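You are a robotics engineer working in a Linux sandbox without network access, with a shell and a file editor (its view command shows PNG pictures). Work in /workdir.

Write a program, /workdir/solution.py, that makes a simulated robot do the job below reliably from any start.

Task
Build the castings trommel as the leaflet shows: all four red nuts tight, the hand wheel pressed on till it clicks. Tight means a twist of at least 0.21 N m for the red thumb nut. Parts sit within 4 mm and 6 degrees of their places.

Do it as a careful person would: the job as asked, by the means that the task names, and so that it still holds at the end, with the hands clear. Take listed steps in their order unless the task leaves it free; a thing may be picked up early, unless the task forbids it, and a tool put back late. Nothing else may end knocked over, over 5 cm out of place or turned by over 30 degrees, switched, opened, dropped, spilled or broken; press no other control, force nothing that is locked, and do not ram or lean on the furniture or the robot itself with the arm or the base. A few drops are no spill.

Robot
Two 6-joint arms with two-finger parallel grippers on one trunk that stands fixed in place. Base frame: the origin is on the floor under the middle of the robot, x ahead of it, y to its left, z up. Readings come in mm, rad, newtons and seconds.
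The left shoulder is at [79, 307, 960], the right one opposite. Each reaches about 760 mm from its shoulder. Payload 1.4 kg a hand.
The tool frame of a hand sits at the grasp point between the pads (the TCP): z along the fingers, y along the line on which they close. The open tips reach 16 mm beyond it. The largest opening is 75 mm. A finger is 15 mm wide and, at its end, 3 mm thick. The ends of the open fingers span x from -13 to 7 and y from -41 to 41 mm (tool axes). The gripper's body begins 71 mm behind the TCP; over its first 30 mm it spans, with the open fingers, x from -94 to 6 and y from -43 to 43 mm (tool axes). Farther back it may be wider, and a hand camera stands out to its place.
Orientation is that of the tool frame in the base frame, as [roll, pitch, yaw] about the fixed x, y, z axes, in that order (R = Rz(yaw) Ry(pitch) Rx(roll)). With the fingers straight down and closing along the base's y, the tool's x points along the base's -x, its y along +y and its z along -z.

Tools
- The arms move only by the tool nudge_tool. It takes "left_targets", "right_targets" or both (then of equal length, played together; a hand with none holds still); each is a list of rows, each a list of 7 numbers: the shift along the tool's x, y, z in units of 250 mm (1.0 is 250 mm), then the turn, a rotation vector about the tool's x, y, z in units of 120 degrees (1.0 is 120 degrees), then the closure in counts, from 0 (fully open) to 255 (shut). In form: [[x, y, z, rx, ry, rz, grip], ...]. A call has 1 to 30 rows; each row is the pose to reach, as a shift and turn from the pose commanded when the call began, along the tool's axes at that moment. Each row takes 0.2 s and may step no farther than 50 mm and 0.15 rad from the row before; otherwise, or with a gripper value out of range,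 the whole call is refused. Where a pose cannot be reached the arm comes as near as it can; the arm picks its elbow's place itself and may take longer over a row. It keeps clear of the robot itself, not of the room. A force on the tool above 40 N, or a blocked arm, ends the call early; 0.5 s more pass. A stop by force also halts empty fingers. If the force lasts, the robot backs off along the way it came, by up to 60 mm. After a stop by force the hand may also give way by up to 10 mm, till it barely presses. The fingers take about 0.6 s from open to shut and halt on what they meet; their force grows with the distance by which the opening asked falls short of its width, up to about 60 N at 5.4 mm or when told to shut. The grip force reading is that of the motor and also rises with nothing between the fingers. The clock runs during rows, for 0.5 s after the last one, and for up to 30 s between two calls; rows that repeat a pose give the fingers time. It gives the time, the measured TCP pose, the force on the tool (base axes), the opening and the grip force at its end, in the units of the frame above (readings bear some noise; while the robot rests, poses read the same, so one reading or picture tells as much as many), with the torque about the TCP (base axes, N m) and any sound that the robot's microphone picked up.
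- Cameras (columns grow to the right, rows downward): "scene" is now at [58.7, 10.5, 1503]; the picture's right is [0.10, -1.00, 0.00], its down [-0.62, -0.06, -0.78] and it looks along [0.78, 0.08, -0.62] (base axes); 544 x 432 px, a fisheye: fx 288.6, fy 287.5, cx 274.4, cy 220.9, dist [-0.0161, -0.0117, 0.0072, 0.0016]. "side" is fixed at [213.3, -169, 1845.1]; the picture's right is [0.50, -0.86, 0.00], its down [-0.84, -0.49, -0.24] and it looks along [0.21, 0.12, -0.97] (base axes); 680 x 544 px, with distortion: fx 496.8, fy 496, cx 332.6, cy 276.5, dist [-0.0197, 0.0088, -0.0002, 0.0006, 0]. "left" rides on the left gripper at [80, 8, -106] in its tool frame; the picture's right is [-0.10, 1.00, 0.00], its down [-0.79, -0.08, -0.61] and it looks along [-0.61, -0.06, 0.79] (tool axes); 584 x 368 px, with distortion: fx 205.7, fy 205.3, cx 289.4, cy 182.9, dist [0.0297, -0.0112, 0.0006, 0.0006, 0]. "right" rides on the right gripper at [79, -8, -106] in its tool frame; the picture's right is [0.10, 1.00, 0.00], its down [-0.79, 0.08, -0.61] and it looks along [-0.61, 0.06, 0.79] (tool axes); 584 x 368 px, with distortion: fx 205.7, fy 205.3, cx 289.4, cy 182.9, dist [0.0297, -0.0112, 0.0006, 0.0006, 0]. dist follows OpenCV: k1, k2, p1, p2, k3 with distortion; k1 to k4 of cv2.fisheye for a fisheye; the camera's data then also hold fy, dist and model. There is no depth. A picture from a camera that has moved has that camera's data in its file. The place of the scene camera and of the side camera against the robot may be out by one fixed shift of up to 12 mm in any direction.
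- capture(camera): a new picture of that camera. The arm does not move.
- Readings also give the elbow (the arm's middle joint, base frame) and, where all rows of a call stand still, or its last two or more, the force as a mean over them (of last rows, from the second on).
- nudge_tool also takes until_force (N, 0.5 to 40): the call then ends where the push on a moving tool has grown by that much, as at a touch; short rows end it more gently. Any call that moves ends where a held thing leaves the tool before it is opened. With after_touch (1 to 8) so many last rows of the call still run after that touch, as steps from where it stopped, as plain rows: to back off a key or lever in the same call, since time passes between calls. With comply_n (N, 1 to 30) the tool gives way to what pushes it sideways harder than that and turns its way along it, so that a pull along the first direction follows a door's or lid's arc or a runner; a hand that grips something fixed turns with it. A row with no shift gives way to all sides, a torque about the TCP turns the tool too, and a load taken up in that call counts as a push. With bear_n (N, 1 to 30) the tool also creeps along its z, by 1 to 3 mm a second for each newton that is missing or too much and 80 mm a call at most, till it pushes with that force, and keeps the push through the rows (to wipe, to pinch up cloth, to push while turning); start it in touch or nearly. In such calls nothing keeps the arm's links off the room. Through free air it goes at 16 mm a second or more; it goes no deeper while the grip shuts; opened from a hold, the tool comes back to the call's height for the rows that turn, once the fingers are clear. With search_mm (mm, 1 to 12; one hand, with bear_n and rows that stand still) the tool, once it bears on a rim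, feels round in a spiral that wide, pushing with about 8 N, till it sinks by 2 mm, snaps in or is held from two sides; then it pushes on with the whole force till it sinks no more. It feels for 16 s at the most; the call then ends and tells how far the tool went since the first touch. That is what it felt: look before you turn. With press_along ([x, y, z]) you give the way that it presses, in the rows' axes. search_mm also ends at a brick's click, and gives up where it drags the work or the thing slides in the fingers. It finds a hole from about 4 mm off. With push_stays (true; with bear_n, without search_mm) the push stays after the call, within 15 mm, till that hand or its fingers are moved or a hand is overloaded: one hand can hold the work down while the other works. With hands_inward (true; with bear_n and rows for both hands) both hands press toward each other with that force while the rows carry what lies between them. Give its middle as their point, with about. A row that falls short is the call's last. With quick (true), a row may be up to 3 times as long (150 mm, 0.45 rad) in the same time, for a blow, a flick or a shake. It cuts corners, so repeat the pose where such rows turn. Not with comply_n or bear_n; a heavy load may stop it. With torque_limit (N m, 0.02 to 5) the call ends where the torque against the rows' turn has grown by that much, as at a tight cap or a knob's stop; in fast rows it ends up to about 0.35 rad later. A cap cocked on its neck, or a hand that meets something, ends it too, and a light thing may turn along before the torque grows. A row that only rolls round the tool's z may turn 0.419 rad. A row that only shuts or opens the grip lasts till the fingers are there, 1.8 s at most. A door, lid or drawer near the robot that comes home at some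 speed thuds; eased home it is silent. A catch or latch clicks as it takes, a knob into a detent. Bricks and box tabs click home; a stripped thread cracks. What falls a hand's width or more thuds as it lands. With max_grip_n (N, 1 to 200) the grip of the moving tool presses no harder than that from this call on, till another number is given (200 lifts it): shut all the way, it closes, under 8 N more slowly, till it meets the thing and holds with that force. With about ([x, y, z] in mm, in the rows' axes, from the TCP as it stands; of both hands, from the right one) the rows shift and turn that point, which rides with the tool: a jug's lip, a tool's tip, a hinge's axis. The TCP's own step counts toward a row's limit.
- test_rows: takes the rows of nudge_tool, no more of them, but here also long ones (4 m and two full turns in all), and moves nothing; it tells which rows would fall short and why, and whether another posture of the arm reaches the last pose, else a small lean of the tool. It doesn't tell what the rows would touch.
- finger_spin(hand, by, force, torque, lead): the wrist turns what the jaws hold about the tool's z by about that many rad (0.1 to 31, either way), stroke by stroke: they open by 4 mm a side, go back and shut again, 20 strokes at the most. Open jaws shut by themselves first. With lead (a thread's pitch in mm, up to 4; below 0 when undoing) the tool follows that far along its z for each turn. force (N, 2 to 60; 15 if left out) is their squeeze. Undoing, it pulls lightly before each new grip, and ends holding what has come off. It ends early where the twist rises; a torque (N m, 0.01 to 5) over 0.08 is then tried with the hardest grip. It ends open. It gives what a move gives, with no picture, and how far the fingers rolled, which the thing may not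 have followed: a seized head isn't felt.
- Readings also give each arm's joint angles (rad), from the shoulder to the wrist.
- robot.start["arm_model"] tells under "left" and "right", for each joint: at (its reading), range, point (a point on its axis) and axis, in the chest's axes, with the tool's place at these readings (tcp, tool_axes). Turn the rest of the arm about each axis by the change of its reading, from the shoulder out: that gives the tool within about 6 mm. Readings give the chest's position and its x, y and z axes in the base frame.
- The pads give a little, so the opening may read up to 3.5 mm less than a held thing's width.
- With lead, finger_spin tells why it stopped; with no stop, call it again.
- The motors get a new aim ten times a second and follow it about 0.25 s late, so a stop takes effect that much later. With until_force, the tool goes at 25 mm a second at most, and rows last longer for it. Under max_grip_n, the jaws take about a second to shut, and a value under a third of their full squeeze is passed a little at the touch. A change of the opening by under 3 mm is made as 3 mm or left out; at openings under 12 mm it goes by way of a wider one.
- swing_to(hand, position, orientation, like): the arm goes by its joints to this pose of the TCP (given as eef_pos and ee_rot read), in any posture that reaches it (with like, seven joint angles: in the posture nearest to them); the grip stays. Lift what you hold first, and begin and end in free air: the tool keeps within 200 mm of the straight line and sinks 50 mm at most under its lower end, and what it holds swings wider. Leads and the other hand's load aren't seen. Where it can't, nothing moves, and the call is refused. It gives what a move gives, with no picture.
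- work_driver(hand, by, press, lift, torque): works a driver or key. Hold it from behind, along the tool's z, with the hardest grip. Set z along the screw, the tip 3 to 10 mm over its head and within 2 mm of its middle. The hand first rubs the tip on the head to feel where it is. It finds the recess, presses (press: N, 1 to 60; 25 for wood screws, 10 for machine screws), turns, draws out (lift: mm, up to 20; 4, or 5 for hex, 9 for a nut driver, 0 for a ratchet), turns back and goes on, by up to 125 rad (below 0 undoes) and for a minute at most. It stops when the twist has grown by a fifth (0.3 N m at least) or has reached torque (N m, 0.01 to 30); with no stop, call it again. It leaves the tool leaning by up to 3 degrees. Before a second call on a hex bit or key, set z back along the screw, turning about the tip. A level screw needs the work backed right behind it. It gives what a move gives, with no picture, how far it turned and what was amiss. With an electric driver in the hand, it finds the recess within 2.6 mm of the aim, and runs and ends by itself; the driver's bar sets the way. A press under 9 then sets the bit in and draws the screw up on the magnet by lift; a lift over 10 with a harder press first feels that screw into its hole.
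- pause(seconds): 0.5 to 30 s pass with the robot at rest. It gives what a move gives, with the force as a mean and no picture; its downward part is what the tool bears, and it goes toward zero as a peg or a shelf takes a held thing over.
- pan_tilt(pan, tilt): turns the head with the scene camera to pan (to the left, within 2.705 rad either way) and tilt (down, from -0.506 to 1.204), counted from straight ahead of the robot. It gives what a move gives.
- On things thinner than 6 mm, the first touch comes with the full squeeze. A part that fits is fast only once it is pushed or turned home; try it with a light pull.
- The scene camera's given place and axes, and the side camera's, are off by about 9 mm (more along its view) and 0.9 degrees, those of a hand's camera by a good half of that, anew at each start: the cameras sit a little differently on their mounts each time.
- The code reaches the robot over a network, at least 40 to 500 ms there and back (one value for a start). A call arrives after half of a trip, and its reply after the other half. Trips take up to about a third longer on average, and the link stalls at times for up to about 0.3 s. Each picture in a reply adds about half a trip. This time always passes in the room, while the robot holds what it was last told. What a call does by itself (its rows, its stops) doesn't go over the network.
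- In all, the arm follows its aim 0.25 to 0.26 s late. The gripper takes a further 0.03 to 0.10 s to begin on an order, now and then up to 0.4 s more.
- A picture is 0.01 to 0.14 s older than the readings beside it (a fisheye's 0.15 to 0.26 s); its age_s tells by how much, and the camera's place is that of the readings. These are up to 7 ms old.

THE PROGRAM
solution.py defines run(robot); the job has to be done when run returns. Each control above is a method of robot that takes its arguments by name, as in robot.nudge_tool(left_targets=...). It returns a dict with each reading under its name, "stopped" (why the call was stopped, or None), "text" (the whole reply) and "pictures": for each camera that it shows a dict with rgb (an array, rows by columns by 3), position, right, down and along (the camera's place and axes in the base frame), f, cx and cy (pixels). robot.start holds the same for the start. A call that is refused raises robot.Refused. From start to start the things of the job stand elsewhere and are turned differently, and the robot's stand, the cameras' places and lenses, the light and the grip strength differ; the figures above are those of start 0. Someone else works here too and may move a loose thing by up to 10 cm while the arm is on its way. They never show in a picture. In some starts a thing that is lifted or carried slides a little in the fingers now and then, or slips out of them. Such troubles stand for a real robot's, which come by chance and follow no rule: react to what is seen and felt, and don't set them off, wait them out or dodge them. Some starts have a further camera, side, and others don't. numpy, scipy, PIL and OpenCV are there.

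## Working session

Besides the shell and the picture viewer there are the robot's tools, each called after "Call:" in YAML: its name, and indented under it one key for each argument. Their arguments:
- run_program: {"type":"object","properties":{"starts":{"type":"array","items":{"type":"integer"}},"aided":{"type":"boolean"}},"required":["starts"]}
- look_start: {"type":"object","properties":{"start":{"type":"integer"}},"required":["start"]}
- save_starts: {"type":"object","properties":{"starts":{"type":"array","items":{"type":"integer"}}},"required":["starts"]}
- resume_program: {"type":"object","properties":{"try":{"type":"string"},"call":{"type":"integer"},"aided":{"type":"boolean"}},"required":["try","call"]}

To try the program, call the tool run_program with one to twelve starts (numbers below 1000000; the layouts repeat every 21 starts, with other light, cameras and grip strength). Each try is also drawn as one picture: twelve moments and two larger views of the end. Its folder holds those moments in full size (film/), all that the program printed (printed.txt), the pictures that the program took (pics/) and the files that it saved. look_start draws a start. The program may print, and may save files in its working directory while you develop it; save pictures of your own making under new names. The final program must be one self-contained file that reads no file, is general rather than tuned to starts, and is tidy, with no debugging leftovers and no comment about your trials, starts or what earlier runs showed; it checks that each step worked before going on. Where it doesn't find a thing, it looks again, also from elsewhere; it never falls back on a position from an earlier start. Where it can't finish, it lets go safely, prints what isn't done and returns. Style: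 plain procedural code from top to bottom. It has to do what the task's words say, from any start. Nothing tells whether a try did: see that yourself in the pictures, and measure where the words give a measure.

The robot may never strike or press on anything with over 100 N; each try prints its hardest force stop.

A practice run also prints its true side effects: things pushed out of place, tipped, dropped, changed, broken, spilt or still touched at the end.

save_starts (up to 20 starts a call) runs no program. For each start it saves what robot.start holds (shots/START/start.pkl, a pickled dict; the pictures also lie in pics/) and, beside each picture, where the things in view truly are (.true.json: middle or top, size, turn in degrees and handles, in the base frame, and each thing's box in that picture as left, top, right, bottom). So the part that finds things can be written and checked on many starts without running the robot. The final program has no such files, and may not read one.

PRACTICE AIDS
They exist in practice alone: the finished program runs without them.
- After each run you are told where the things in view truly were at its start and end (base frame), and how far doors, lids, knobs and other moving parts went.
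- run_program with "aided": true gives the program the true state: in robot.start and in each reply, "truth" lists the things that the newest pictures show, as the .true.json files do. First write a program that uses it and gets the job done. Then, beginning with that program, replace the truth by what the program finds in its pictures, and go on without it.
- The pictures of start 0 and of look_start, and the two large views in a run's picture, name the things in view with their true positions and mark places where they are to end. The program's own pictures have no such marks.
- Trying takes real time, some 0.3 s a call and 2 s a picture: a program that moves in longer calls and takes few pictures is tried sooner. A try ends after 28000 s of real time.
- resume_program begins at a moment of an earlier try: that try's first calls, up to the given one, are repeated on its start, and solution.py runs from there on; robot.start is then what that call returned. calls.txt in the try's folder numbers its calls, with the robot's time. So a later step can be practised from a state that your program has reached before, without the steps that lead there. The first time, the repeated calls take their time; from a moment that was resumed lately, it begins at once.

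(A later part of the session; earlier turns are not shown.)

```bash
cd /workdir && cat src/a_geom.py src/b_parts.py
```

```text
"""Builds the castings trommel in the order of its leaflet.

Every part has a small solid model.  The models are matched to the edges in the pictures, which gives the
places of the parts and the errors of the arms.  Lengths are in mm, poses are 4 x 4 matrices.
"""
import cv2
import numpy as np
from numpy.linalg import inv
from scipy.linalg import block_diag
from scipy.spatial import ConvexHull
from scipy.spatial.transform import Rotation

PI = np.pi
DEG = PI / 180
X, Y, Z = np.eye(3)


# ---------------------------------------------------------------- poses

def rotv(v):
    return cv2.Rodrigues(np.asarray(v, float).reshape(3, 1))[0]


def logr(R):
    return Rotation.from_matrix(R[:3, :3]).as_rotvec()


def pose(R=np.eye(3), p=(0, 0, 0)):
    T = np.eye(4)
    T[:3, :3], T[:3, 3] = R[:3, :3], p
    return T


def at(x=0.0, y=0.0, z=0.0):
    T = np.zeros(np.broadcast(x, y, z).shape + (4, 4)) + np.eye(4)
    T[..., 0, 3], T[..., 1, 3], T[..., 2, 3] = x, y, z
    return T


def turn(i, j, a):
    T = np.zeros(np.shape(a) + (4, 4)) + np.eye(4)
    T[..., i, i] = T[..., j, j] = np.cos(a)
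    T[..., j, i] = np.sin(a)
    T[..., i, j] = -T[..., j, i]
    return T


def rx(a):
    return turn(1, 2, a)


def ry(a):
    return turn(2, 0, a)


def rz(a):
    return turn(0, 1, a)


def apply(T, points):
    moved = np.asarray(points) @ np.swapaxes(T[..., :3, :3], -1, -2)
    return moved + (T[..., :3, 3] if np.ndim(points) == 1 else T[..., None, :3, 3])


def norm(v):
    return np.linalg.norm(v, axis=-1)


def unit(v):
    v = np.asarray(v, float)
    return v / (norm(v)[..., None] + 1e-12)


def angle(a, b):
    return np.arccos(np.clip(unit(a) @ unit(b), -1, 1))


def wrap(a, period=2 * PI):
    return (a + period / 2) % period - period / 2


def yaw_of(T):
    return np.arctan2(T[1, 0], T[0, 0])


def twist(d, centre):
    """The motion that shifts by d[:3] and turns by d[3:] about the centre."""
    R = rotv(d[3:])
    return pose(R, centre - R @ centre + d[:3])


def twist_of(M, centre):
    return np.r_[apply(M, centre) - centre, logr(M)]


def recentre(old, new):
    """The matrix that takes a small twist about one point to the same twist about another."""
    A = np.eye(6)
    A[:3, 3:] = np.cross(np.eye(3), np.asarray(old) - new)
    return A


def between(A, B, s):
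    return twist(s * twist_of(B @ inv(A), A[:3, 3]), A[:3, 3]) @ A


def spread(*sigmas):
    """A covariance from three lengths and three angles in degrees."""
    return np.diag((np.array(sigmas, float) * [1, 1, 1, DEG, DEG, DEG]) ** 2)


def turned(C, T):
    A = np.kron(np.eye(2), T[:3, :3])
    return A @ C @ A.T


# ---------------------------------------------------------------- solids

def loft(low, high):
    """The convex solid between two polygons: its face planes and its edges with their two face normals."""
    low, high = np.array(low, float), np.array(high, float)
    middle = (low.mean(0) + high.mean(0)) / 2
    low2, high2 = np.roll(low, -1, 0), np.roll(high, -1, 0)
    normals = unit(np.r_[np.cross(high2 - low, high - low2), [np.cross(low, low2).sum(0), np.cross(high, high2).sum(0)]])
    anchors = np.r_[low, [low[0], high[0]]]
    normals *= np.sign(((anchors - middle) * normals).sum(1))[:, None]
    sides = normals[:-2]
    edges = np.r_[np.stack([low, low2, sides, 0 * sides + normals[-2]], 1),
                  np.stack([high, high2, sides, 0 * sides + normals[-1]], 1),
                  np.stack([low, high, sides, np.roll(sides, 1, 0)], 1)]
    return np.c_[normals, (normals * anchors).sum(1)], edges


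def prism(outline, z0, z1, T=np.eye(4), top=None):
    top = outline if top is None else top
    return loft(apply(T, [(x, y, z0) for x, y in outline]), apply(T, [(x, y, z1) for x, y in top]))


def box(x0, x1, y0, y1, z0, z1, T=np.eye(4)):
    return prism([(x0, y0), (x1, y0), (x1, y1), (x0, y1)], z0, z1, T)


def circle(r, n):
    return [(r * np.cos(a), r * np.sin(a)) for a in np.arange(n) * 2 * PI / n]


def rod(r, z0, z1, T=np.eye(4)):
    return prism(circle(r, 16 if r < 7 else 28 if r < 35 else 64), z0, z1, T)


def inside(shape, points):
    within = np.maximum.reduceat(points @ shape['planes'][:, :3].T - shape['planes'][:, 3], shape['first'], 1) < 0
    return (within[:, 0::2] & ~within[:, 1::2]).any(1)


def make_shape(pieces, step=2.5):
    """A shape from pieces (paint, solid) or (paint, solid, hollow), with points along its edges."""
    nothing = (np.array([[0, 0, 1, -1e4], [0, 0, -1, -1e4]]), np.zeros((0, 4, 3)))
    solids = [s for piece in pieces for s in (piece[1], piece[2] if len(piece) > 2 else nothing)]
    shape = dict(planes=np.concatenate([s[0] for s in solids]), paint=np.array([PAINTS[p[0]] for p in pieces]),
                 first=np.cumsum([0] + [len(s[0]) for s in solids[:-1]]))
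    edges = np.concatenate([s[1] for s in solids])
    sharp = (edges[:, 2] * edges[:, 3]).sum(1) < 0.68
    keep = sharp | np.concatenate([np.full(len(s[1]), k % 2 == 0) for k, s in enumerate(solids)])
    edges, sharp = edges[keep], sharp[keep]
    counts = np.ceil(norm(edges[:, 1] - edges[:, 0]) / step - 0.03).astype(int).clip(1)
    index = np.repeat(np.arange(len(edges)), counts)
    share = np.concatenate([(np.arange(n) + 0.5) / n for n in counts])[:, None]
    a, b, n1, n2 = edges[index].transpose(1, 0, 2)
    points, along = a + share * (b - a), unit(b - a)
    filled = sum(inside(shape, points + 0.4 * (np.cos(t) * n1 + np.sin(t) * np.cross(along, n1))).astype(int)
                 for t in (np.arange(12) + 0.5) * PI / 6)
    real = np.where(sharp[index], filled % 6 != 0, filled <= 6)
    shape.update(points=points[real], along=along[real], n1=n1[real], n2=n2[real], sharp=sharp[index][real])
    shape['corners'] = edges[ConvexHull(edges[:, 0]).vertices, 0]
    shape['centre'], shape['half'] = (points.min(0) + points.max(0)) / 2, np.ptp(points, axis=0) / 2
    shape['walls'] = np.concatenate([np.r_[solid[:, 3], hollow[:, 3] + 100 * ((rims[:, 0] @ hollow[:, :3].T).max(0) < hollow[:, 3])]
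                                     for (solid, rims), (hollow, _) in zip(solids[0::2], solids[1::2])])
    shape['radius'] = norm(points - shape['centre']).max() + step
    return shape


def cast(things, origin, rays):
    """For each ray the distance to the first thing that it meets, that thing's number and its paint."""
    depth, owner, paint = np.full(len(rays), 1e5), np.full(len(rays), -1), np.zeros((len(rays), 3))
    for k, thing in enumerate(things):
        shape, T = thing['shape'], thing['T']
        to = apply(T, shape['centre']) - origin
        near = np.flatnonzero(to @ to - np.maximum(rays @ to, 0) ** 2 < shape['radius'] ** 2)
        if not len(near):
            continue
        normals = shape['planes'][:, :3]
        slope = (rays[near] @ T[:3, :3] @ normals.T + 1e-12).astype(np.float32)
        t = (shape['planes'][:, 3] - normals @ apply(inv(T), origin)).astype(np.float32) / slope
        enter = np.maximum.reduceat(np.where(slope < 0, t, -1e6), shape['first'], 1)
        leave = np.minimum.reduceat(np.where(slope > 0, t, 1e6), shape['first'], 1)
        hit = enter[:, 0::2]
        hit = np.where((enter[:, 1::2] < hit + 0.01) & (hit < leave[:, 1::2]), leave[:, 1::2] + 0.01, hit)
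        hit = np.where((hit < leave[:, 0::2]) & (hit > 0), hit, 1e6)
        first = hit.min(1) < depth[near]
        near = near[first]
        depth[near], owner[near], paint[near] = hit.min(1)[first], k, shape['paint'][hit.argmin(1)[first]]
    return depth, owner, paint



# ---------------------------------------------------------------- the parts

PAINTS = dict(grey=(-0.1, 0.01, 0), steel=(-0.3, -0.05, 0.05), white=(0.1, 0.02, 0.02), black=(-1.3, 0.05, 0.02),
              wood=(0.07, 0.14, 0.22), beech=(-0.14, 0.29, 0.4), yellow=(-0.25, 0.18, 0.85), orange=(-0.25, 0.52, 0.47),
              red=(-0.35, 0.65, 0.14), green=(-0.55, -0.32, 0.15), blue=(-0.5, -0.43, -0.46))
TABLE, BOARD = 740.0, 9.0
STUDS, RODS, SOCKET = [(-85, 0), (85, 0)], [(-45, 76.2), (45, 76.2)], (-128.8, 0)
CRADLES = [(x, y) for x in (114, 52) for y in (12.4, 78.4)]
POST_PEGS = [(-119, -1.5), (-69, -1.5)]
PEGS = [(x, y, 3.2, 21) for x in (-119, -59) for y in (-73, -138)] + [(x, y, 3.4, 34) for x, y in POST_PEGS] + [(31, 42, 5, 19)]


def rounded(a, b, r):
    return [(sx * (a - r + r * np.cos(t)), sy * (b - r + r * np.sin(t)))
            for sx, sy in ((1, 1), (-1, 1), (-1, -1), (1, -1)) for t in (np.arange(4) * PI / 6)[::sx * sy]]


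def lobed(r, n):
    return [(r * np.cos(a + b), r * np.sin(a + b)) for a in (np.arange(n) + 0.5) * 2 * PI / n for b in (-0.75 / n, 0.75 / n)]


def forks(paint, T, z0, floor, top):
    """The two slotted cheeks that bear a roller."""
    pieces = []
    for x0, x1 in ((10.6, 15), (-15, -10.6)):
        pieces.append((paint, box(x0, x1, -11, 11, z0, floor, T)))
        pieces += [(paint, prism([(4 * s, floor), (11 * s, floor), (11 * s, top), (6.5 * s, top), (4 * s, top - 4)], x0, x1,
                                 T @ rz(PI / 2) @ rx(PI / 2))) for s in (1, -1)]
    return pieces


def socket(paint, T):
    return paint, box(-14.2, 14.2, -14.2, 14.2, 0, 24, T), box(-10.2, 10.2, -10.2, 10.2, 0, 24.05, T)


def bed_pieces():
    pieces = [('green', box(-152, 152, -92, 92, 4, 13.8)), socket('green', at(*SOCKET, 13.8))]
    pieces += [('green', box(x - 1.2, x + 1.2, -59.6, 59.6, 13.8, 18.6)) for x in (-102.4, -67.8, 0, 67.8, 102.4, 150)]
    pieces += [('green', box(x0, x1, y - 1.2, y + 1.2, 13.8, 18.6)) for y in (58.4, -58.4) for x0, x1 in ((-66.6, 66.6), (103.6, 148.8))]
    return pieces + [('steel', rod(3.4, 13.8, 42, at(*p))) for p in STUDS] + [('steel', rod(3.8, 13.8, 140, at(*p))) for p in RODS]


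def pan_pieces(paint, half):
    return [(paint, prism(rounded(half, 55, 5), 0, 32), prism(rounded(half - 1.8, 53.2, 3.2), 2, 32.05))]


def drum_pieces():
    return ([('blue', rod(56, z, z + 10), rod(43, z - 0.05, z + 10.05)) for z in (0, 85, 170)]
            + [('blue', rod(12, 170, 192)), ('steel', rod(6, 192, 204)), ('grey', rod(46, 10, 170), rod(45, 9.95, 170.05))])


def hopper_pieces():
    side = rx(PI / 2)
    return [('grey', prism([(-13, 0), (5, 0), (5, 77), (-13, 81.6)], -9, 9, side)),
            ('grey', prism([(-30, 86), (30, 70.5), (30, 94), (8, 130), (-30, 130)], -28, 28, side),
             prism([(-28.2, 87.3), (30.05, 72.3), (30.05, 94.02), (8.03, 130.05), (-28.2, 130.05)], -26.2, 26.2, side))]


def finger_pieces(side, sections):
    cuts = [[(x0, side * y0, z), (x1, side * y0, z), (x1, side * y1, z), (x0, side * y1, z)] for z, x0, x1, y0, y1 in sections]
    return [('black', loft(a, b)) for a, b in zip(cuts, cuts[1:])]


SHAPES = dict(
    table=make_shape([('grey', box(0, 3000, -1500, 1500, -0.5, 0))], 8),
    leaflet=make_shape([('white', box(0, 1, -210, 210, 0, 303, ry(23 * DEG)))], 8),
    left_board=make_shape([('wood', box(-142, 142, -170, 170, 0, BOARD)), socket('wood', at(-61.5, -79, 5))]
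                          + [piece for p in CRADLES for piece in forks('wood', at(*p), BOARD, 26, 36)], 4),
    right_board=make_shape([('wood', box(-142, 142, -170, 170, 0, BOARD))]
                           + [('wood', rod(r, BOARD, top, at(x, y))) for x, y, r, top in PEGS], 4),
    bed=make_shape(bed_pieces(), 3),
    stand=make_shape([('grey', box(-15, 15, -58, 58, 0, 12), rod(5.2, -0.05, 12.05))]
                     + forks('grey', at(0, 42), 12, 41.4, 53) + forks('grey', at(0, -42), 12, 41.4, 53), 2),
    roller=make_shape([('yellow', rod(14.8, -7.6, 7.6)), ('yellow', rod(18, 7.6, 9.1)), ('yellow', rod(18, -9.1, -7.6)),
                       ('steel', rod(3.3, -16, 16))], 2),
    nut=make_shape([('red', rod(9.1, 0, 6.2)), ('red', prism(lobed(15, 6), 6.2, 14.6)),
                    ('red', prism(lobed(15, 6), 14.6, 16, top=lobed(13.8, 6)), rod(4.3, 14, 16.05))], 2),
    post=make_shape([('white', rod(9, 0, 94), rod(4.6, -0.05, 94.05))]),
    black_pan=make_shape(pan_pieces('black', 30)),
    orange_pan=make_shape(pan_pieces('orange', 30)),
    white_pan=make_shape(pan_pieces('white', 20.5)),
    brush=make_shape([piece for s in (1, -1) for piece in (
        ('beech', box(0, 78 * s, -2, 20, 0, 16), rod(5.2, -0.05, 16.05, at(45 * s, 9))),
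        ('black', box(10.6 * s, 74 * s, -19.3, -2, 0.3, 11.3)))]),
    drum=make_shape(drum_pieces(), 4),
    hopper=make_shape(hopper_pieces()),
    wheel=make_shape([('black', rod(12, 0, 14.4)), ('black', rod(27.2, 14.4, 23.2)),
                      ('black', prism(circle(27.2, 28), 23.2, 25.2, top=circle(25.4, 28)))]))

FINGER = [(13.7, -4.5, 7.4, -0.6, 2.3), (-10.4, -26, 7.9, 0.1, 6), (-22.9, -35.3, 8.1, 0.6, 10.2), (-35.4, -46.1, 8.3, 1.1, 15.6)]
FINGERS = [make_shape(finger_pieces(side, FINGER), 1.5) for side in (1, -1)]
FINGER_ROOTS = [make_shape(finger_pieces(side, [(-33, -48, 9, 0, 16), (-56, -80, 9, 0, 29)]), 500) for side in (1, -1)]
PALM = make_shape([('black', box(-94, 8, -66, 66, -101, -55))], 500)

ON_SIDE = [rx(PI / 2), rx(-PI / 2), ry(PI / 2), ry(-PI / 2)]
OTHER_RESTS = dict(stand=[ry(PI / 2), rx(PI)], roller=[rx(PI / 2), rx(25 * DEG)], nut=[rx(PI), rx(PI / 2), rx(50 * DEG)],
                   post=[rx(PI / 2)], brush=[rx(PI), rx(-PI / 2)], drum=[rx(PI / 2)], wheel=[rx(PI), rx(43 * DEG)],
                   hopper=[rx(76 * DEG), rx(-76 * DEG), ry(70 * DEG), ry(-79 * DEG), rx(PI)] + ON_SIDE,
                   black_pan=[ry(PI / 2), rx(PI)], orange_pan=[ry(PI / 2), rx(PI)], white_pan=[ry(PI / 2), rx(PI)])
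PERIODS = dict(stand=PI, roller=PI, nut=PI / 3, black_pan=PI, orange_pan=PI, white_pan=PI)
```

```bash
cd /workdir && cat src/c_see.py src/d_arm.py src/e_know.py
```

```text
# ---------------------------------------------------------------- matching models to a picture

def make_view(picture, name):
    rgb = picture['rgb'].astype(np.float32)
    U, _, Vt = np.linalg.svd(np.array([picture['right'], picture['down'], picture['along']]).T)
    given = pose(U @ Vt, picture['position'])
    return dict(name=name, rgb=cv2.GaussianBlur(rgb, (0, 0), 0.55), given=given, T=given, slopes={},
                focal=np.array([picture['f'], picture.get('fy', picture['f'])]), middle=np.array([picture['cx'], picture['cy']]),
                dist=np.array(picture.get('dist', np.zeros(5)), float), fisheye=picture.get('model') == 'fisheye')


def pixels(view, points):
    q, k = (np.asarray(points) - view['T'][:3, 3]) @ view['T'][:3, :3], view['dist']
    if view['fisheye']:
        r = norm(q[..., :2]) + 1e-9
        t = np.arctan2(r, q[..., 2])
        xy = q[..., :2] * (t * (1 + t ** 2 * (k[0] + t ** 2 * (k[1] + t ** 2 * (k[2] + t ** 2 * k[3])))) / r)[..., None]
    else:
        a, b = np.moveaxis(q[..., :2] / np.maximum(q[..., 2:], 0.1), -1, 0)
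        r2 = np.minimum(a * a + b * b, 3.5)
        s = 1 + r2 * (k[0] + r2 * (k[1] + r2 * k[4])) + np.clip(2 * k[2] * b + 2 * k[3] * a, -0.1, 0.1)
        xy = np.stack([a * s + k[3] * r2, b * s + k[2] * r2], -1)
    return xy * view['focal'] + view['middle']


def in_picture(view, uv, border=4):
    return ((uv > border) & (uv < np.array(view['rgb'].shape[1::-1]) - 1 - border)).all(-1)


def sample(image, uv):
    uv = uv.astype(np.float32)
    return cv2.remap(image, uv[..., 0], uv[..., 1], cv2.INTER_LINEAR, borderMode=cv2.BORDER_REPLICATE)


def tones(rgb):
    """Log brightness, log red over green and log green over blue: a colour cast only shifts these."""
    return np.log(rgb + 10) @ np.array([[1 / 3, 1, 0], [1 / 3, -1, 1], [1 / 3, 0, -1]], np.float32)


def outline(view, thing, scene, most=400):
    """The thing's edge points that show in the view, their normals there and the step in colour due at each."""
    shape, T, eye = thing['shape'], thing['T'], view['T'][:3, 3]
    to_eye = apply(inv(T), eye) - shape['points']
    front1, front2 = (to_eye * shape['n1']).sum(1) > 0, (to_eye * shape['n2']).sum(1) > 0
    index = np.flatnonzero(shape['sharp'] | (front1 != front2))
    index = index[in_picture(view, pixels(view, apply(T, shape['points'][index])))]
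    index = np.sort(np.random.default_rng(0).permutation(index)[:2 * most])
    points, along = apply(T, shape['points'][index]), shape['along'][index] @ T[:3, :3].T
    distance, rays = norm(points - eye), unit(points - eye)
    across = np.cross(rays, along)
    length = norm(across)
    shown = (cast(scene, eye, rays)[0] > distance - 0.8) & (length > 0.2)
    index, points, along, distance, rays, across = (a[shown] for a in (index, points, along, distance, rays, unit(across)))
    uv = pixels(view, points)
    tangent = pixels(view, points + 0.1 * along) - uv
    normal = unit(tangent)[:, ::-1] * [1, -1]
    normal *= np.sign((normal * (pixels(view, points + 0.1 * across) - uv)).sum(1))[:, None]
    side = 1.3 * across / view['focal'][0]
    _, owner, paint = cast(scene, eye, np.r_[rays + side, rays - side])
    step = paint[:len(uv)] - paint[len(uv):]
    step[:, 0] = np.sign(step[:, 0]) * np.clip(np.abs(step[:, 0]) - 0.55, 0, 0.6) * (norm(step[:, 1:]) < 0.6)
    step[norm(step) < 0.17] = 0
    masked = np.array([bool(t.get('mask')) and t is not thing for t in scene] + [False])[owner].reshape(2, -1).any(0)
    if thing.get('rim'):
        masked |= ~step.any(1) | (shape['points'][index, 2] < thing['rim'])
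    weight = np.clip(10 * norm(tangent), 0.1, 1) * np.where(step.any(1), 1, 0.6)
    found = dict(index=index, points=points, uv=uv, normal=normal, step=step, weight=weight)
    return {key: value[~masked] for key, value in found.items()}


def edge_worth(seen, step):
    """From 0 to 1, how well a step in tones that is seen matches the step that is due."""
    size = np.sqrt(seen[..., 0] ** 2 + 1.5 * (seen[..., 1] ** 2 + seen[..., 2] ** 2))
    due = (step * step).sum(-1)
    match = np.clip(2.2 * (seen * step).sum(-1) / (due + 1e-6), 0, 1)
    return size ** 2 / (size ** 2 + 0.07 ** 2) * np.where(due > 0, 0.15 + 0.85 * match, 0.8)


def shifts(view, points, centre):
    """How each point moves in the picture with a small twist of its thing."""
    slope = np.stack([pixels(view, points + 0.05 * e) - pixels(view, points - 0.05 * e) for e in np.eye(3)], -1) * 10
    return np.concatenate([slope, np.cross((points - centre)[:, None], slope)], -1)


def coarse_worth(view, uv, normal, step, blur):
    if blur not in view['slopes']:
        image = cv2.GaussianBlur(tones(view['rgb']), (0, 0), blur)
        view['slopes'][blur] = [cv2.Sobel(image, -1, a, 1 - a) * (blur + 0.5) / 4 for a in (1, 0)]
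    du, dv = (sample(image, uv) for image in view['slopes'][blur])
    normal = normal.astype(np.float32)
    return edge_worth(du * normal[..., :1] + dv * normal[..., 1:], 1.4 * step.astype(np.float32))


def guesses(view, edge, centre, C, count):
    """Likely twists within the covariance C, by trying many and narrowing in on the best few."""
    rng = np.random.default_rng(0)
    some = rng.choice(len(edge['uv']), min(len(edge['uv']), 160), replace=False, p=edge['weight'] / edge['weight'].sum())
    points, normal, step = edge['points'][some], edge['normal'][some], edge['step'][some]
    J, root = shifts(view, points, centre), np.linalg.cholesky(C + 1e-12 * np.eye(6))
    moves = J.reshape(-1, 6) @ root / np.sqrt(len(some))
    gain, axes = np.linalg.eigh(moves.T @ moves)
    reach = np.sqrt(gain.sum())
    if reach < 2.0:
        return [np.zeros(6)]
    tries = rng.normal(size=(int(np.clip(120 * reach, 300, 2000)), 6)) * 1.2
    for blur in (4.0, 2.5, 1.5, 1.0)[0 if reach > 14 else 1 if reach > 6 else 2:]:
        d = tries @ root.T
        moved = (points - centre) @ Rotation.from_rotvec(d[:, 3:]).as_matrix().transpose(0, 2, 1) + (centre + d[:, :3])[:, None]
        score = coarse_worth(view, pixels(view, moved), normal, step, blur).mean(1) - 0.003 * (tries ** 2).sum(1)
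        best = []
        for _ in range(count + 3):
            best.append(tries[score.argmax()])
            score[((tries - best[-1]) @ axes) ** 2 @ gain < (1.5 * blur) ** 2] -= 1
        around = rng.normal(size=(70, 1, 6)) / np.sqrt(2 + gain / (0.5 * blur) ** 2) @ axes.T
        tries = np.r_[best, (around + best).reshape(-1, 6)]
    return list(np.array(best[:count]) @ root.T)


def edge_offsets(view, edge, reach):
    """Along each normal: the places of the picture's edges, and their worth."""
    s = np.arange(-reach - 1, reach + 1.1, 0.5)
    line = edge['uv'][:, None] + s[:, None] * edge['normal'][:, None]
    beside = edge['normal'][:, None, ::-1] * [1, -1]
    rgb = sum(sample(view['rgb'], line + k * beside) for k in (-1, 0, 1)) / 3
    tone, plain = tones(rgb), (rgb / 16) ** 1.6
    worth = edge_worth(tone[:, 6:] - tone[:, :-6], edge['step'][:, None])
    size = norm(plain[:, 3:-1] - plain[:, 1:-3])
    before, here, after = size[:, :-2], size[:, 1:-1], size[:, 2:]
    peak = (here >= before) & (here > after)
    return s[3:-3] + np.clip(0.25 * (after - before) / (2 * here - before - after + 1e-6), -0.3, 0.3), worth * peak


def settle(view, group, scene, centre, C, d, most):
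    """Moves the group from the twist d onto the nearest edges."""
    prior = np.linalg.inv(C + 1e-12 * np.eye(6))
    rest = [t for t in scene if not any(t is g for g in group)]
    for widths in ((2.2, 1.7, 1.3, 1.0), (1.1, 0.8, 0.6, 0.6, 0.6)):
        M = twist(d, centre)
        moved = [dict(t, T=M @ t['T']) for t in group]
        edge = joined([outline(view, t, rest + moved, most) for t in moved])
        if len(edge['uv']) < 8:
            return dict(d=d, centre=centre, info=np.zeros((6, 6)), pull=np.zeros(6), score=0.0, count=0.0, edge=None)
        J = (shifts(view, edge['points'], centre + d[:3]) * edge['normal'][..., None]).sum(1)
        places, worth = edge_offsets(view, edge, 3 * widths[0] // 1 + 1)
        d0 = d
        for width in widths:
            miss = places - (J @ (d - d0))[:, None]
            w = worth * np.exp(-0.5 * (miss / width) ** 2)
            total = w.sum(1)
            miss = (w * miss).sum(1) / (total + 1e-9)
            weight = edge['weight'] * total / (total + 0.25) * np.minimum(1, 120 / edge['weight'].sum()) / max(width, 0.8) ** 2
            info = J.T @ (J * weight[:, None])
            pull = J.T @ (weight * miss) + info @ d
            d = np.linalg.solve(info + prior, pull)
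    edge.update(miss=miss, fit=w.max(1), used=weight, J=J)
    return dict(d=d, centre=centre, info=info, pull=pull, edge=edge, count=edge['weight'].sum(),
                score=edge['fit'] @ edge['weight'] / (edge['weight'].sum() + 3))


def joined(edges):
    return dict({key: np.concatenate([e[key] for e in edges]) for key in edges[0]},
                member=np.concatenate([np.full(len(e['uv']), k) for k, e in enumerate(edges)]))


def match(view, group, scene, centre, C, count=3, most=400):
    """The twist about the centre, within the covariance C, that lays a rigid group of things best on the picture."""
    edge = joined([outline(view, t, scene, most) for t in group])
    starts = guesses(view, edge, centre, C, count) if len(edge['uv']) >= 8 else [np.zeros(6)]
    fits = [settle(view, group, scene, centre, C, d, most) for d in starts]
    return max(fits, key=lambda f: f['score'] - 0.002 * f['d'] @ np.linalg.solve(C + 1e-12 * np.eye(6), f['d']))



# ---------------------------------------------------------------- the arms' kinematics

LOWEST = np.array([-2.58, -1.536, 0.035, -1.536, -1.536, -2.059])
HIGHEST = np.array([2.58, 2.059, 3.054, 1.536, 1.536, 2.059])
UPPER_ARM, FOREARM, ELBOW_BEND, WRIST = 264.0, np.hypot(60, 245), np.arctan2(60, 245), 74.0
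TCP = np.array([44.1, 0, 166.3])


def links(hand, q):
    """The frames of the six joints and of the tool, as the robot reckons them."""
    q = np.moveaxis(np.asarray(q, float), -1, 0)
    frames = [at(*hand['shoulder']) @ rz(q[0])]
    for step in (at(20) @ ry(q[1]), at(z=UPPER_ARM) @ ry(q[2]), at(-60, 0, 245) @ ry(q[3]), at(z=WRIST) @ rx(q[4]), rz(q[5]),
                 at(*TCP)):
        frames.append(frames[-1] @ step)
    return frames


def plain_pose(hand, q):
    return links(hand, q)[-1]


def plain_joints(hand, T):
    """The joint angles for a tool pose. Beyond the arm's reach the elbow's angle comes out below its range."""
    x, y, z = np.moveaxis(apply(T, -TCP) - hand['shoulder'], -1, 0)
    swing = np.arctan2(y, x)
    M = rz(-swing) @ T
    pitch = (np.arctan2(M[..., 0, 2], M[..., 2, 2]) + 1) % (2 * PI) - 1
    out, up = np.hypot(x, y) - 20 - WRIST * np.sin(pitch), z - WRIST * np.cos(pitch)
    c = (out ** 2 + up ** 2 - UPPER_ARM ** 2 - FOREARM ** 2) / (2 * UPPER_ARM * FOREARM)
    bend = np.arccos(np.clip(c, -1, 1))
    lean = np.arctan2(out, up) - np.arctan2(FOREARM * np.sin(bend), UPPER_ARM + FOREARM * np.cos(bend))
    elbow = np.where(c > 1, 1 - c, bend + ELBOW_BEND)
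    return np.stack([swing, lean, elbow, pitch - lean - elbow, -np.arcsin(np.clip(M[..., 1, 2], -1, 1)),
                     np.arctan2(M[..., 1, 0], M[..., 1, 1])], -1)


def jacobian(hand, q):
    frames = links(hand, q)
    axes = np.array([T[:3, k] for T, k in zip(frames, (2, 1, 1, 1, 0, 2))])
    return np.c_[np.cross(axes, frames[-1][:3, 3] - [T[:3, 3] for T in frames[:6]]), axes].T


# ---------------------------------------------------------------- what is known: one Kalman filter over arms, cameras and things

WORLD = dict(P=np.zeros((0, 0)), blocks=[], things=[], hands=[], views=[])
SLACK = spread(0.7, 0.7, 0.7, 0.2, 0.2, 0.2)
ARM_ERRORS = block_diag(spread(8, 8, 6, 0.7, 0.7, 0.7), np.diag((np.array([0.6, 0.6, 0.6, 2.5, 1.8, 1.8, 0.3, 0.3, 0.7, 0.6]) * DEG) ** 2),
                        spread(1, 1, 1, 0.2, 0.2, 0.2), SLACK)
LANDMARKS = ('bed', 'left_board', 'right_board')


def enrol(block, C):
    block['slot'] = len(WORLD['P']) + np.arange(len(C))
    WORLD['P'] = block_diag(WORLD['P'], C)
    WORLD['blocks'].append(block)
    return block


def things_of(*kinds):
    return [thing for kind in kinds for thing in WORLD['things'] if thing['kind'] == kind]


def the(kind):
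    return things_of(kind)[0]


def centre_of(thing):
    return apply(thing['T'], thing['shape']['centre'])


def joint_errors(q):
    """How the joints' true angles differ from their readings: six offsets, and four sags under the arm's weight."""
    _, lean, elbow, bend, tip, _ = np.moveaxis(q, -1, 0)
    hand, forearm = np.sin(lean + elbow + bend) * np.cos(tip), np.sin(lean + elbow - ELBOW_BEND)
    M = np.zeros(np.shape(q) + (10,)) + np.eye(6, 10)
    M[..., 1, 6], M[..., 2, 7] = 0.85 * np.sin(lean) + 0.5 * forearm + 0.2 * hand, forearm + 0.4 * hand
    M[..., 3, 8], M[..., 4, 9] = hand, np.cos(lean + elbow + bend) * np.sin(tip)
    return M


def frame_errors(hand):
    e = hand['errors']
    return twist(e[:6], hand['shoulder']), twist(e[16:22] + e[22:], np.zeros(3))


def true_pose(hand, q):
    base, tool = frame_errors(hand)
    return base @ plain_pose(hand, q + joint_errors(q) @ hand['errors'][6:16]) @ tool


def joints_for(hand, T):
    """The joint readings at which the tool truly has this pose."""
    base, tool = frame_errors(hand)
    q = plain_joints(hand, inv(base) @ T @ inv(tool))
    return q - joint_errors(q - hand['errors'][6:12]) @ hand['errors'][6:16]


def refresh():
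    for block in WORLD['blocks']:
        if 'errors' in block:
            block['T'] = true_pose(block, block['q'])
            block['parts'] = [dict(shape=shape, T=block['T'] @ at(0, side * block['width'] / 2), hand=block, mask=True, rim=-33)
                              for side, shape in zip((1, -1, 1, -1, 0), FINGERS + FINGER_ROOTS + [PALM])]
        else:
            block['T'] = block['hand']['T'] @ block['local'] if block['hand'] else block['local']


def sway(block, centre):
    """How a block's pose, as a twist about the centre, depends on all the errors."""
    H, p, axes = np.zeros((6, len(WORLD['P']))), block['T'][:3, 3], np.kron(np.eye(2), block['T'][:3, :3])
    if 'errors' in block:
        joints = jacobian(block, block['q']) @ joint_errors(block['q'])
        H[:, block['slot']] = recentre(p, centre) @ np.c_[recentre(block['shoulder'], p), joints, axes, axes]
        return H
    if 'slot' in block:
        H[:, block['slot']] = recentre(centre_of(block), centre) @ axes
    return H + sway(block['hand'], centre) if block['hand'] else H


def doubt(thing, other):
    H = sway(thing, centre_of(thing)) - sway(other, centre_of(thing))
    return H @ WORLD['P'] @ H.T


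def learn(H, info, pull, floor=np.zeros((6, 6))):
    """Takes in a measure of H times the errors, given as its information matrix and that times the measure."""
    PH = WORLD['P'] @ H.T
    gain = PH @ inv(np.eye(len(H)) + info @ (H @ PH + floor))
    P = WORLD['P'] - gain @ info @ PH.T
    WORLD['P'] = (P + P.T) / 2
    for block in WORLD['blocks']:
        change = gain[block['slot']] @ pull
        if 'errors' in block:
            block['errors'] = block['errors'] + change
        else:
            block['local'] = block['local'] @ twist(change, block['shape']['centre'])
    refresh()


def restate(block, H, C):
    """From now on the block's errors are H times the errors so far, and more of covariance C."""
    P, slot = WORLD['P'], block['slot']
    rows = H @ P
    P[slot], P[:, slot] = rows, rows.T
    P[np.ix_(slot, slot)] = rows @ H.T + C


def suppose(thing, T, C, beside, hand=None):
    """Takes the thing to be at T, within C (in the base's axes) of its place beside another block, and held by this hand."""
    centre = apply(T, thing['shape']['centre'])
    H, back = sway(beside, centre) - (sway(hand, centre) if hand else 0), np.kron(np.eye(2), T[:3, :3].T)
    restate(thing, back @ H, back @ C @ back.T)
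    thing.update(T=T, local=inv(hand['T']) @ T if hand else T, hand=hand, found=True)


def note_readings(reply):
    for hand in WORLD['hands']:
        name, s = hand['name'], -hand['side']
        j = reply[name + '_joint angles']
        q = np.array([s * j[0], j[1], j[3], j[4], s * (j[5] - PI / 2), s * j[6]])
        read, T = pose(Rotation.from_euler('xyz', reply[name + '_ee_rot']).as_matrix(), reply[name + '_eef_pos']), plain_pose(hand, q)
        J = jacobian(hand, q)
        q = q + J.T @ np.linalg.solve(J @ J.T + np.diag([400, 400, 400, 1.5, 1.5, 1.5]) ** 2, twist_of(read @ inv(T), T[:3, 3]))
        kept = np.r_[np.ones(22), np.full(6, np.exp(-0.02 - norm(q - hand['q']) / 0.7))]
        H = np.zeros((28, len(WORLD['P'])))
        H[:, hand['slot']] = np.diag(kept)
        restate(hand, H, ARM_ERRORS * (1 - kept ** 2))
        hand.update(q=q, errors=hand['errors'] * kept, width=reply[name + '_width'], torque=np.array(reply[name + '_ft_torque']))
    refresh()


def add_camera(name, local, C, hand=None):
    return enrol(dict(name=name, local=local, T=local, hand=hand, shape=dict(centre=np.zeros(3))), C)


def add_hands(start):
    for name, side, mount in (('left', 1, (-0.4966, -0.5472, 1.601)), ('right', -1, (-0.534, -0.484, 1.4153))):
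        hand = enrol(dict(name=name, side=side, shoulder=np.array([60, 300 * side, 960.0]), q=np.zeros(6), errors=np.zeros(28),
                          opening=75.0, holds=None), ARM_ERRORS)
        hand['camera'] = add_camera(name, pose(rotv(mount), (79.5, 7.8 * side, -106.4)), spread(4, 4, 4.5, 0.35, 0.35, 0.35), hand)
        WORLD['hands'].append(hand)
    note_readings(start)


def add_thing(kind):
    thing = enrol(dict(kind=kind, shape=SHAPES[kind], local=np.eye(4), T=np.eye(4), hand=None, found=False, place=None), np.eye(6))
    WORLD['things'].append(thing)
    return thing


def known():
    return [thing for thing in WORLD['things'] if thing['found']]


def scene_of(camera):
    return known() + (camera['hand']['parts'] if camera['hand'] else [])


def measure(view, group, least=0.4, loose=np.zeros((6, 6)), rough=1.0):
    """Matches a rigid group of things to the view and, if they fit well enough, learns from it. Returns the fit."""
    camera, centre = view['camera'], centre_of(group[0])
    view['T'] = camera['T']
    H = sway(group[0], centre) - sway(camera, centre)
    sight, size = centre - camera['T'][:3, 3], group[0]['shape']['radius']
    blur = rough * (0.15 + 0.2 * norm(sight) / view['focal'][0])
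    floor = block_diag(np.eye(3) + np.outer(sight, sight) * (0.6 / size) ** 2, np.eye(3) / size ** 2) * blur ** 2
    fit = match(view, group, scene_of(camera), centre, 1.5 * H @ WORLD['P'] @ H.T + floor + loose, most=max(400 // len(group), 120))
    fit['good'] = fit['score'] > least
    if fit['good']:
        if loose.any():
            suppose(group[0], group[0]['T'], loose, group[0], group[0]['hand'])
        learn(H, fit['info'], fit['pull'], floor)
        view['T'] = camera['T']
    return fit
```

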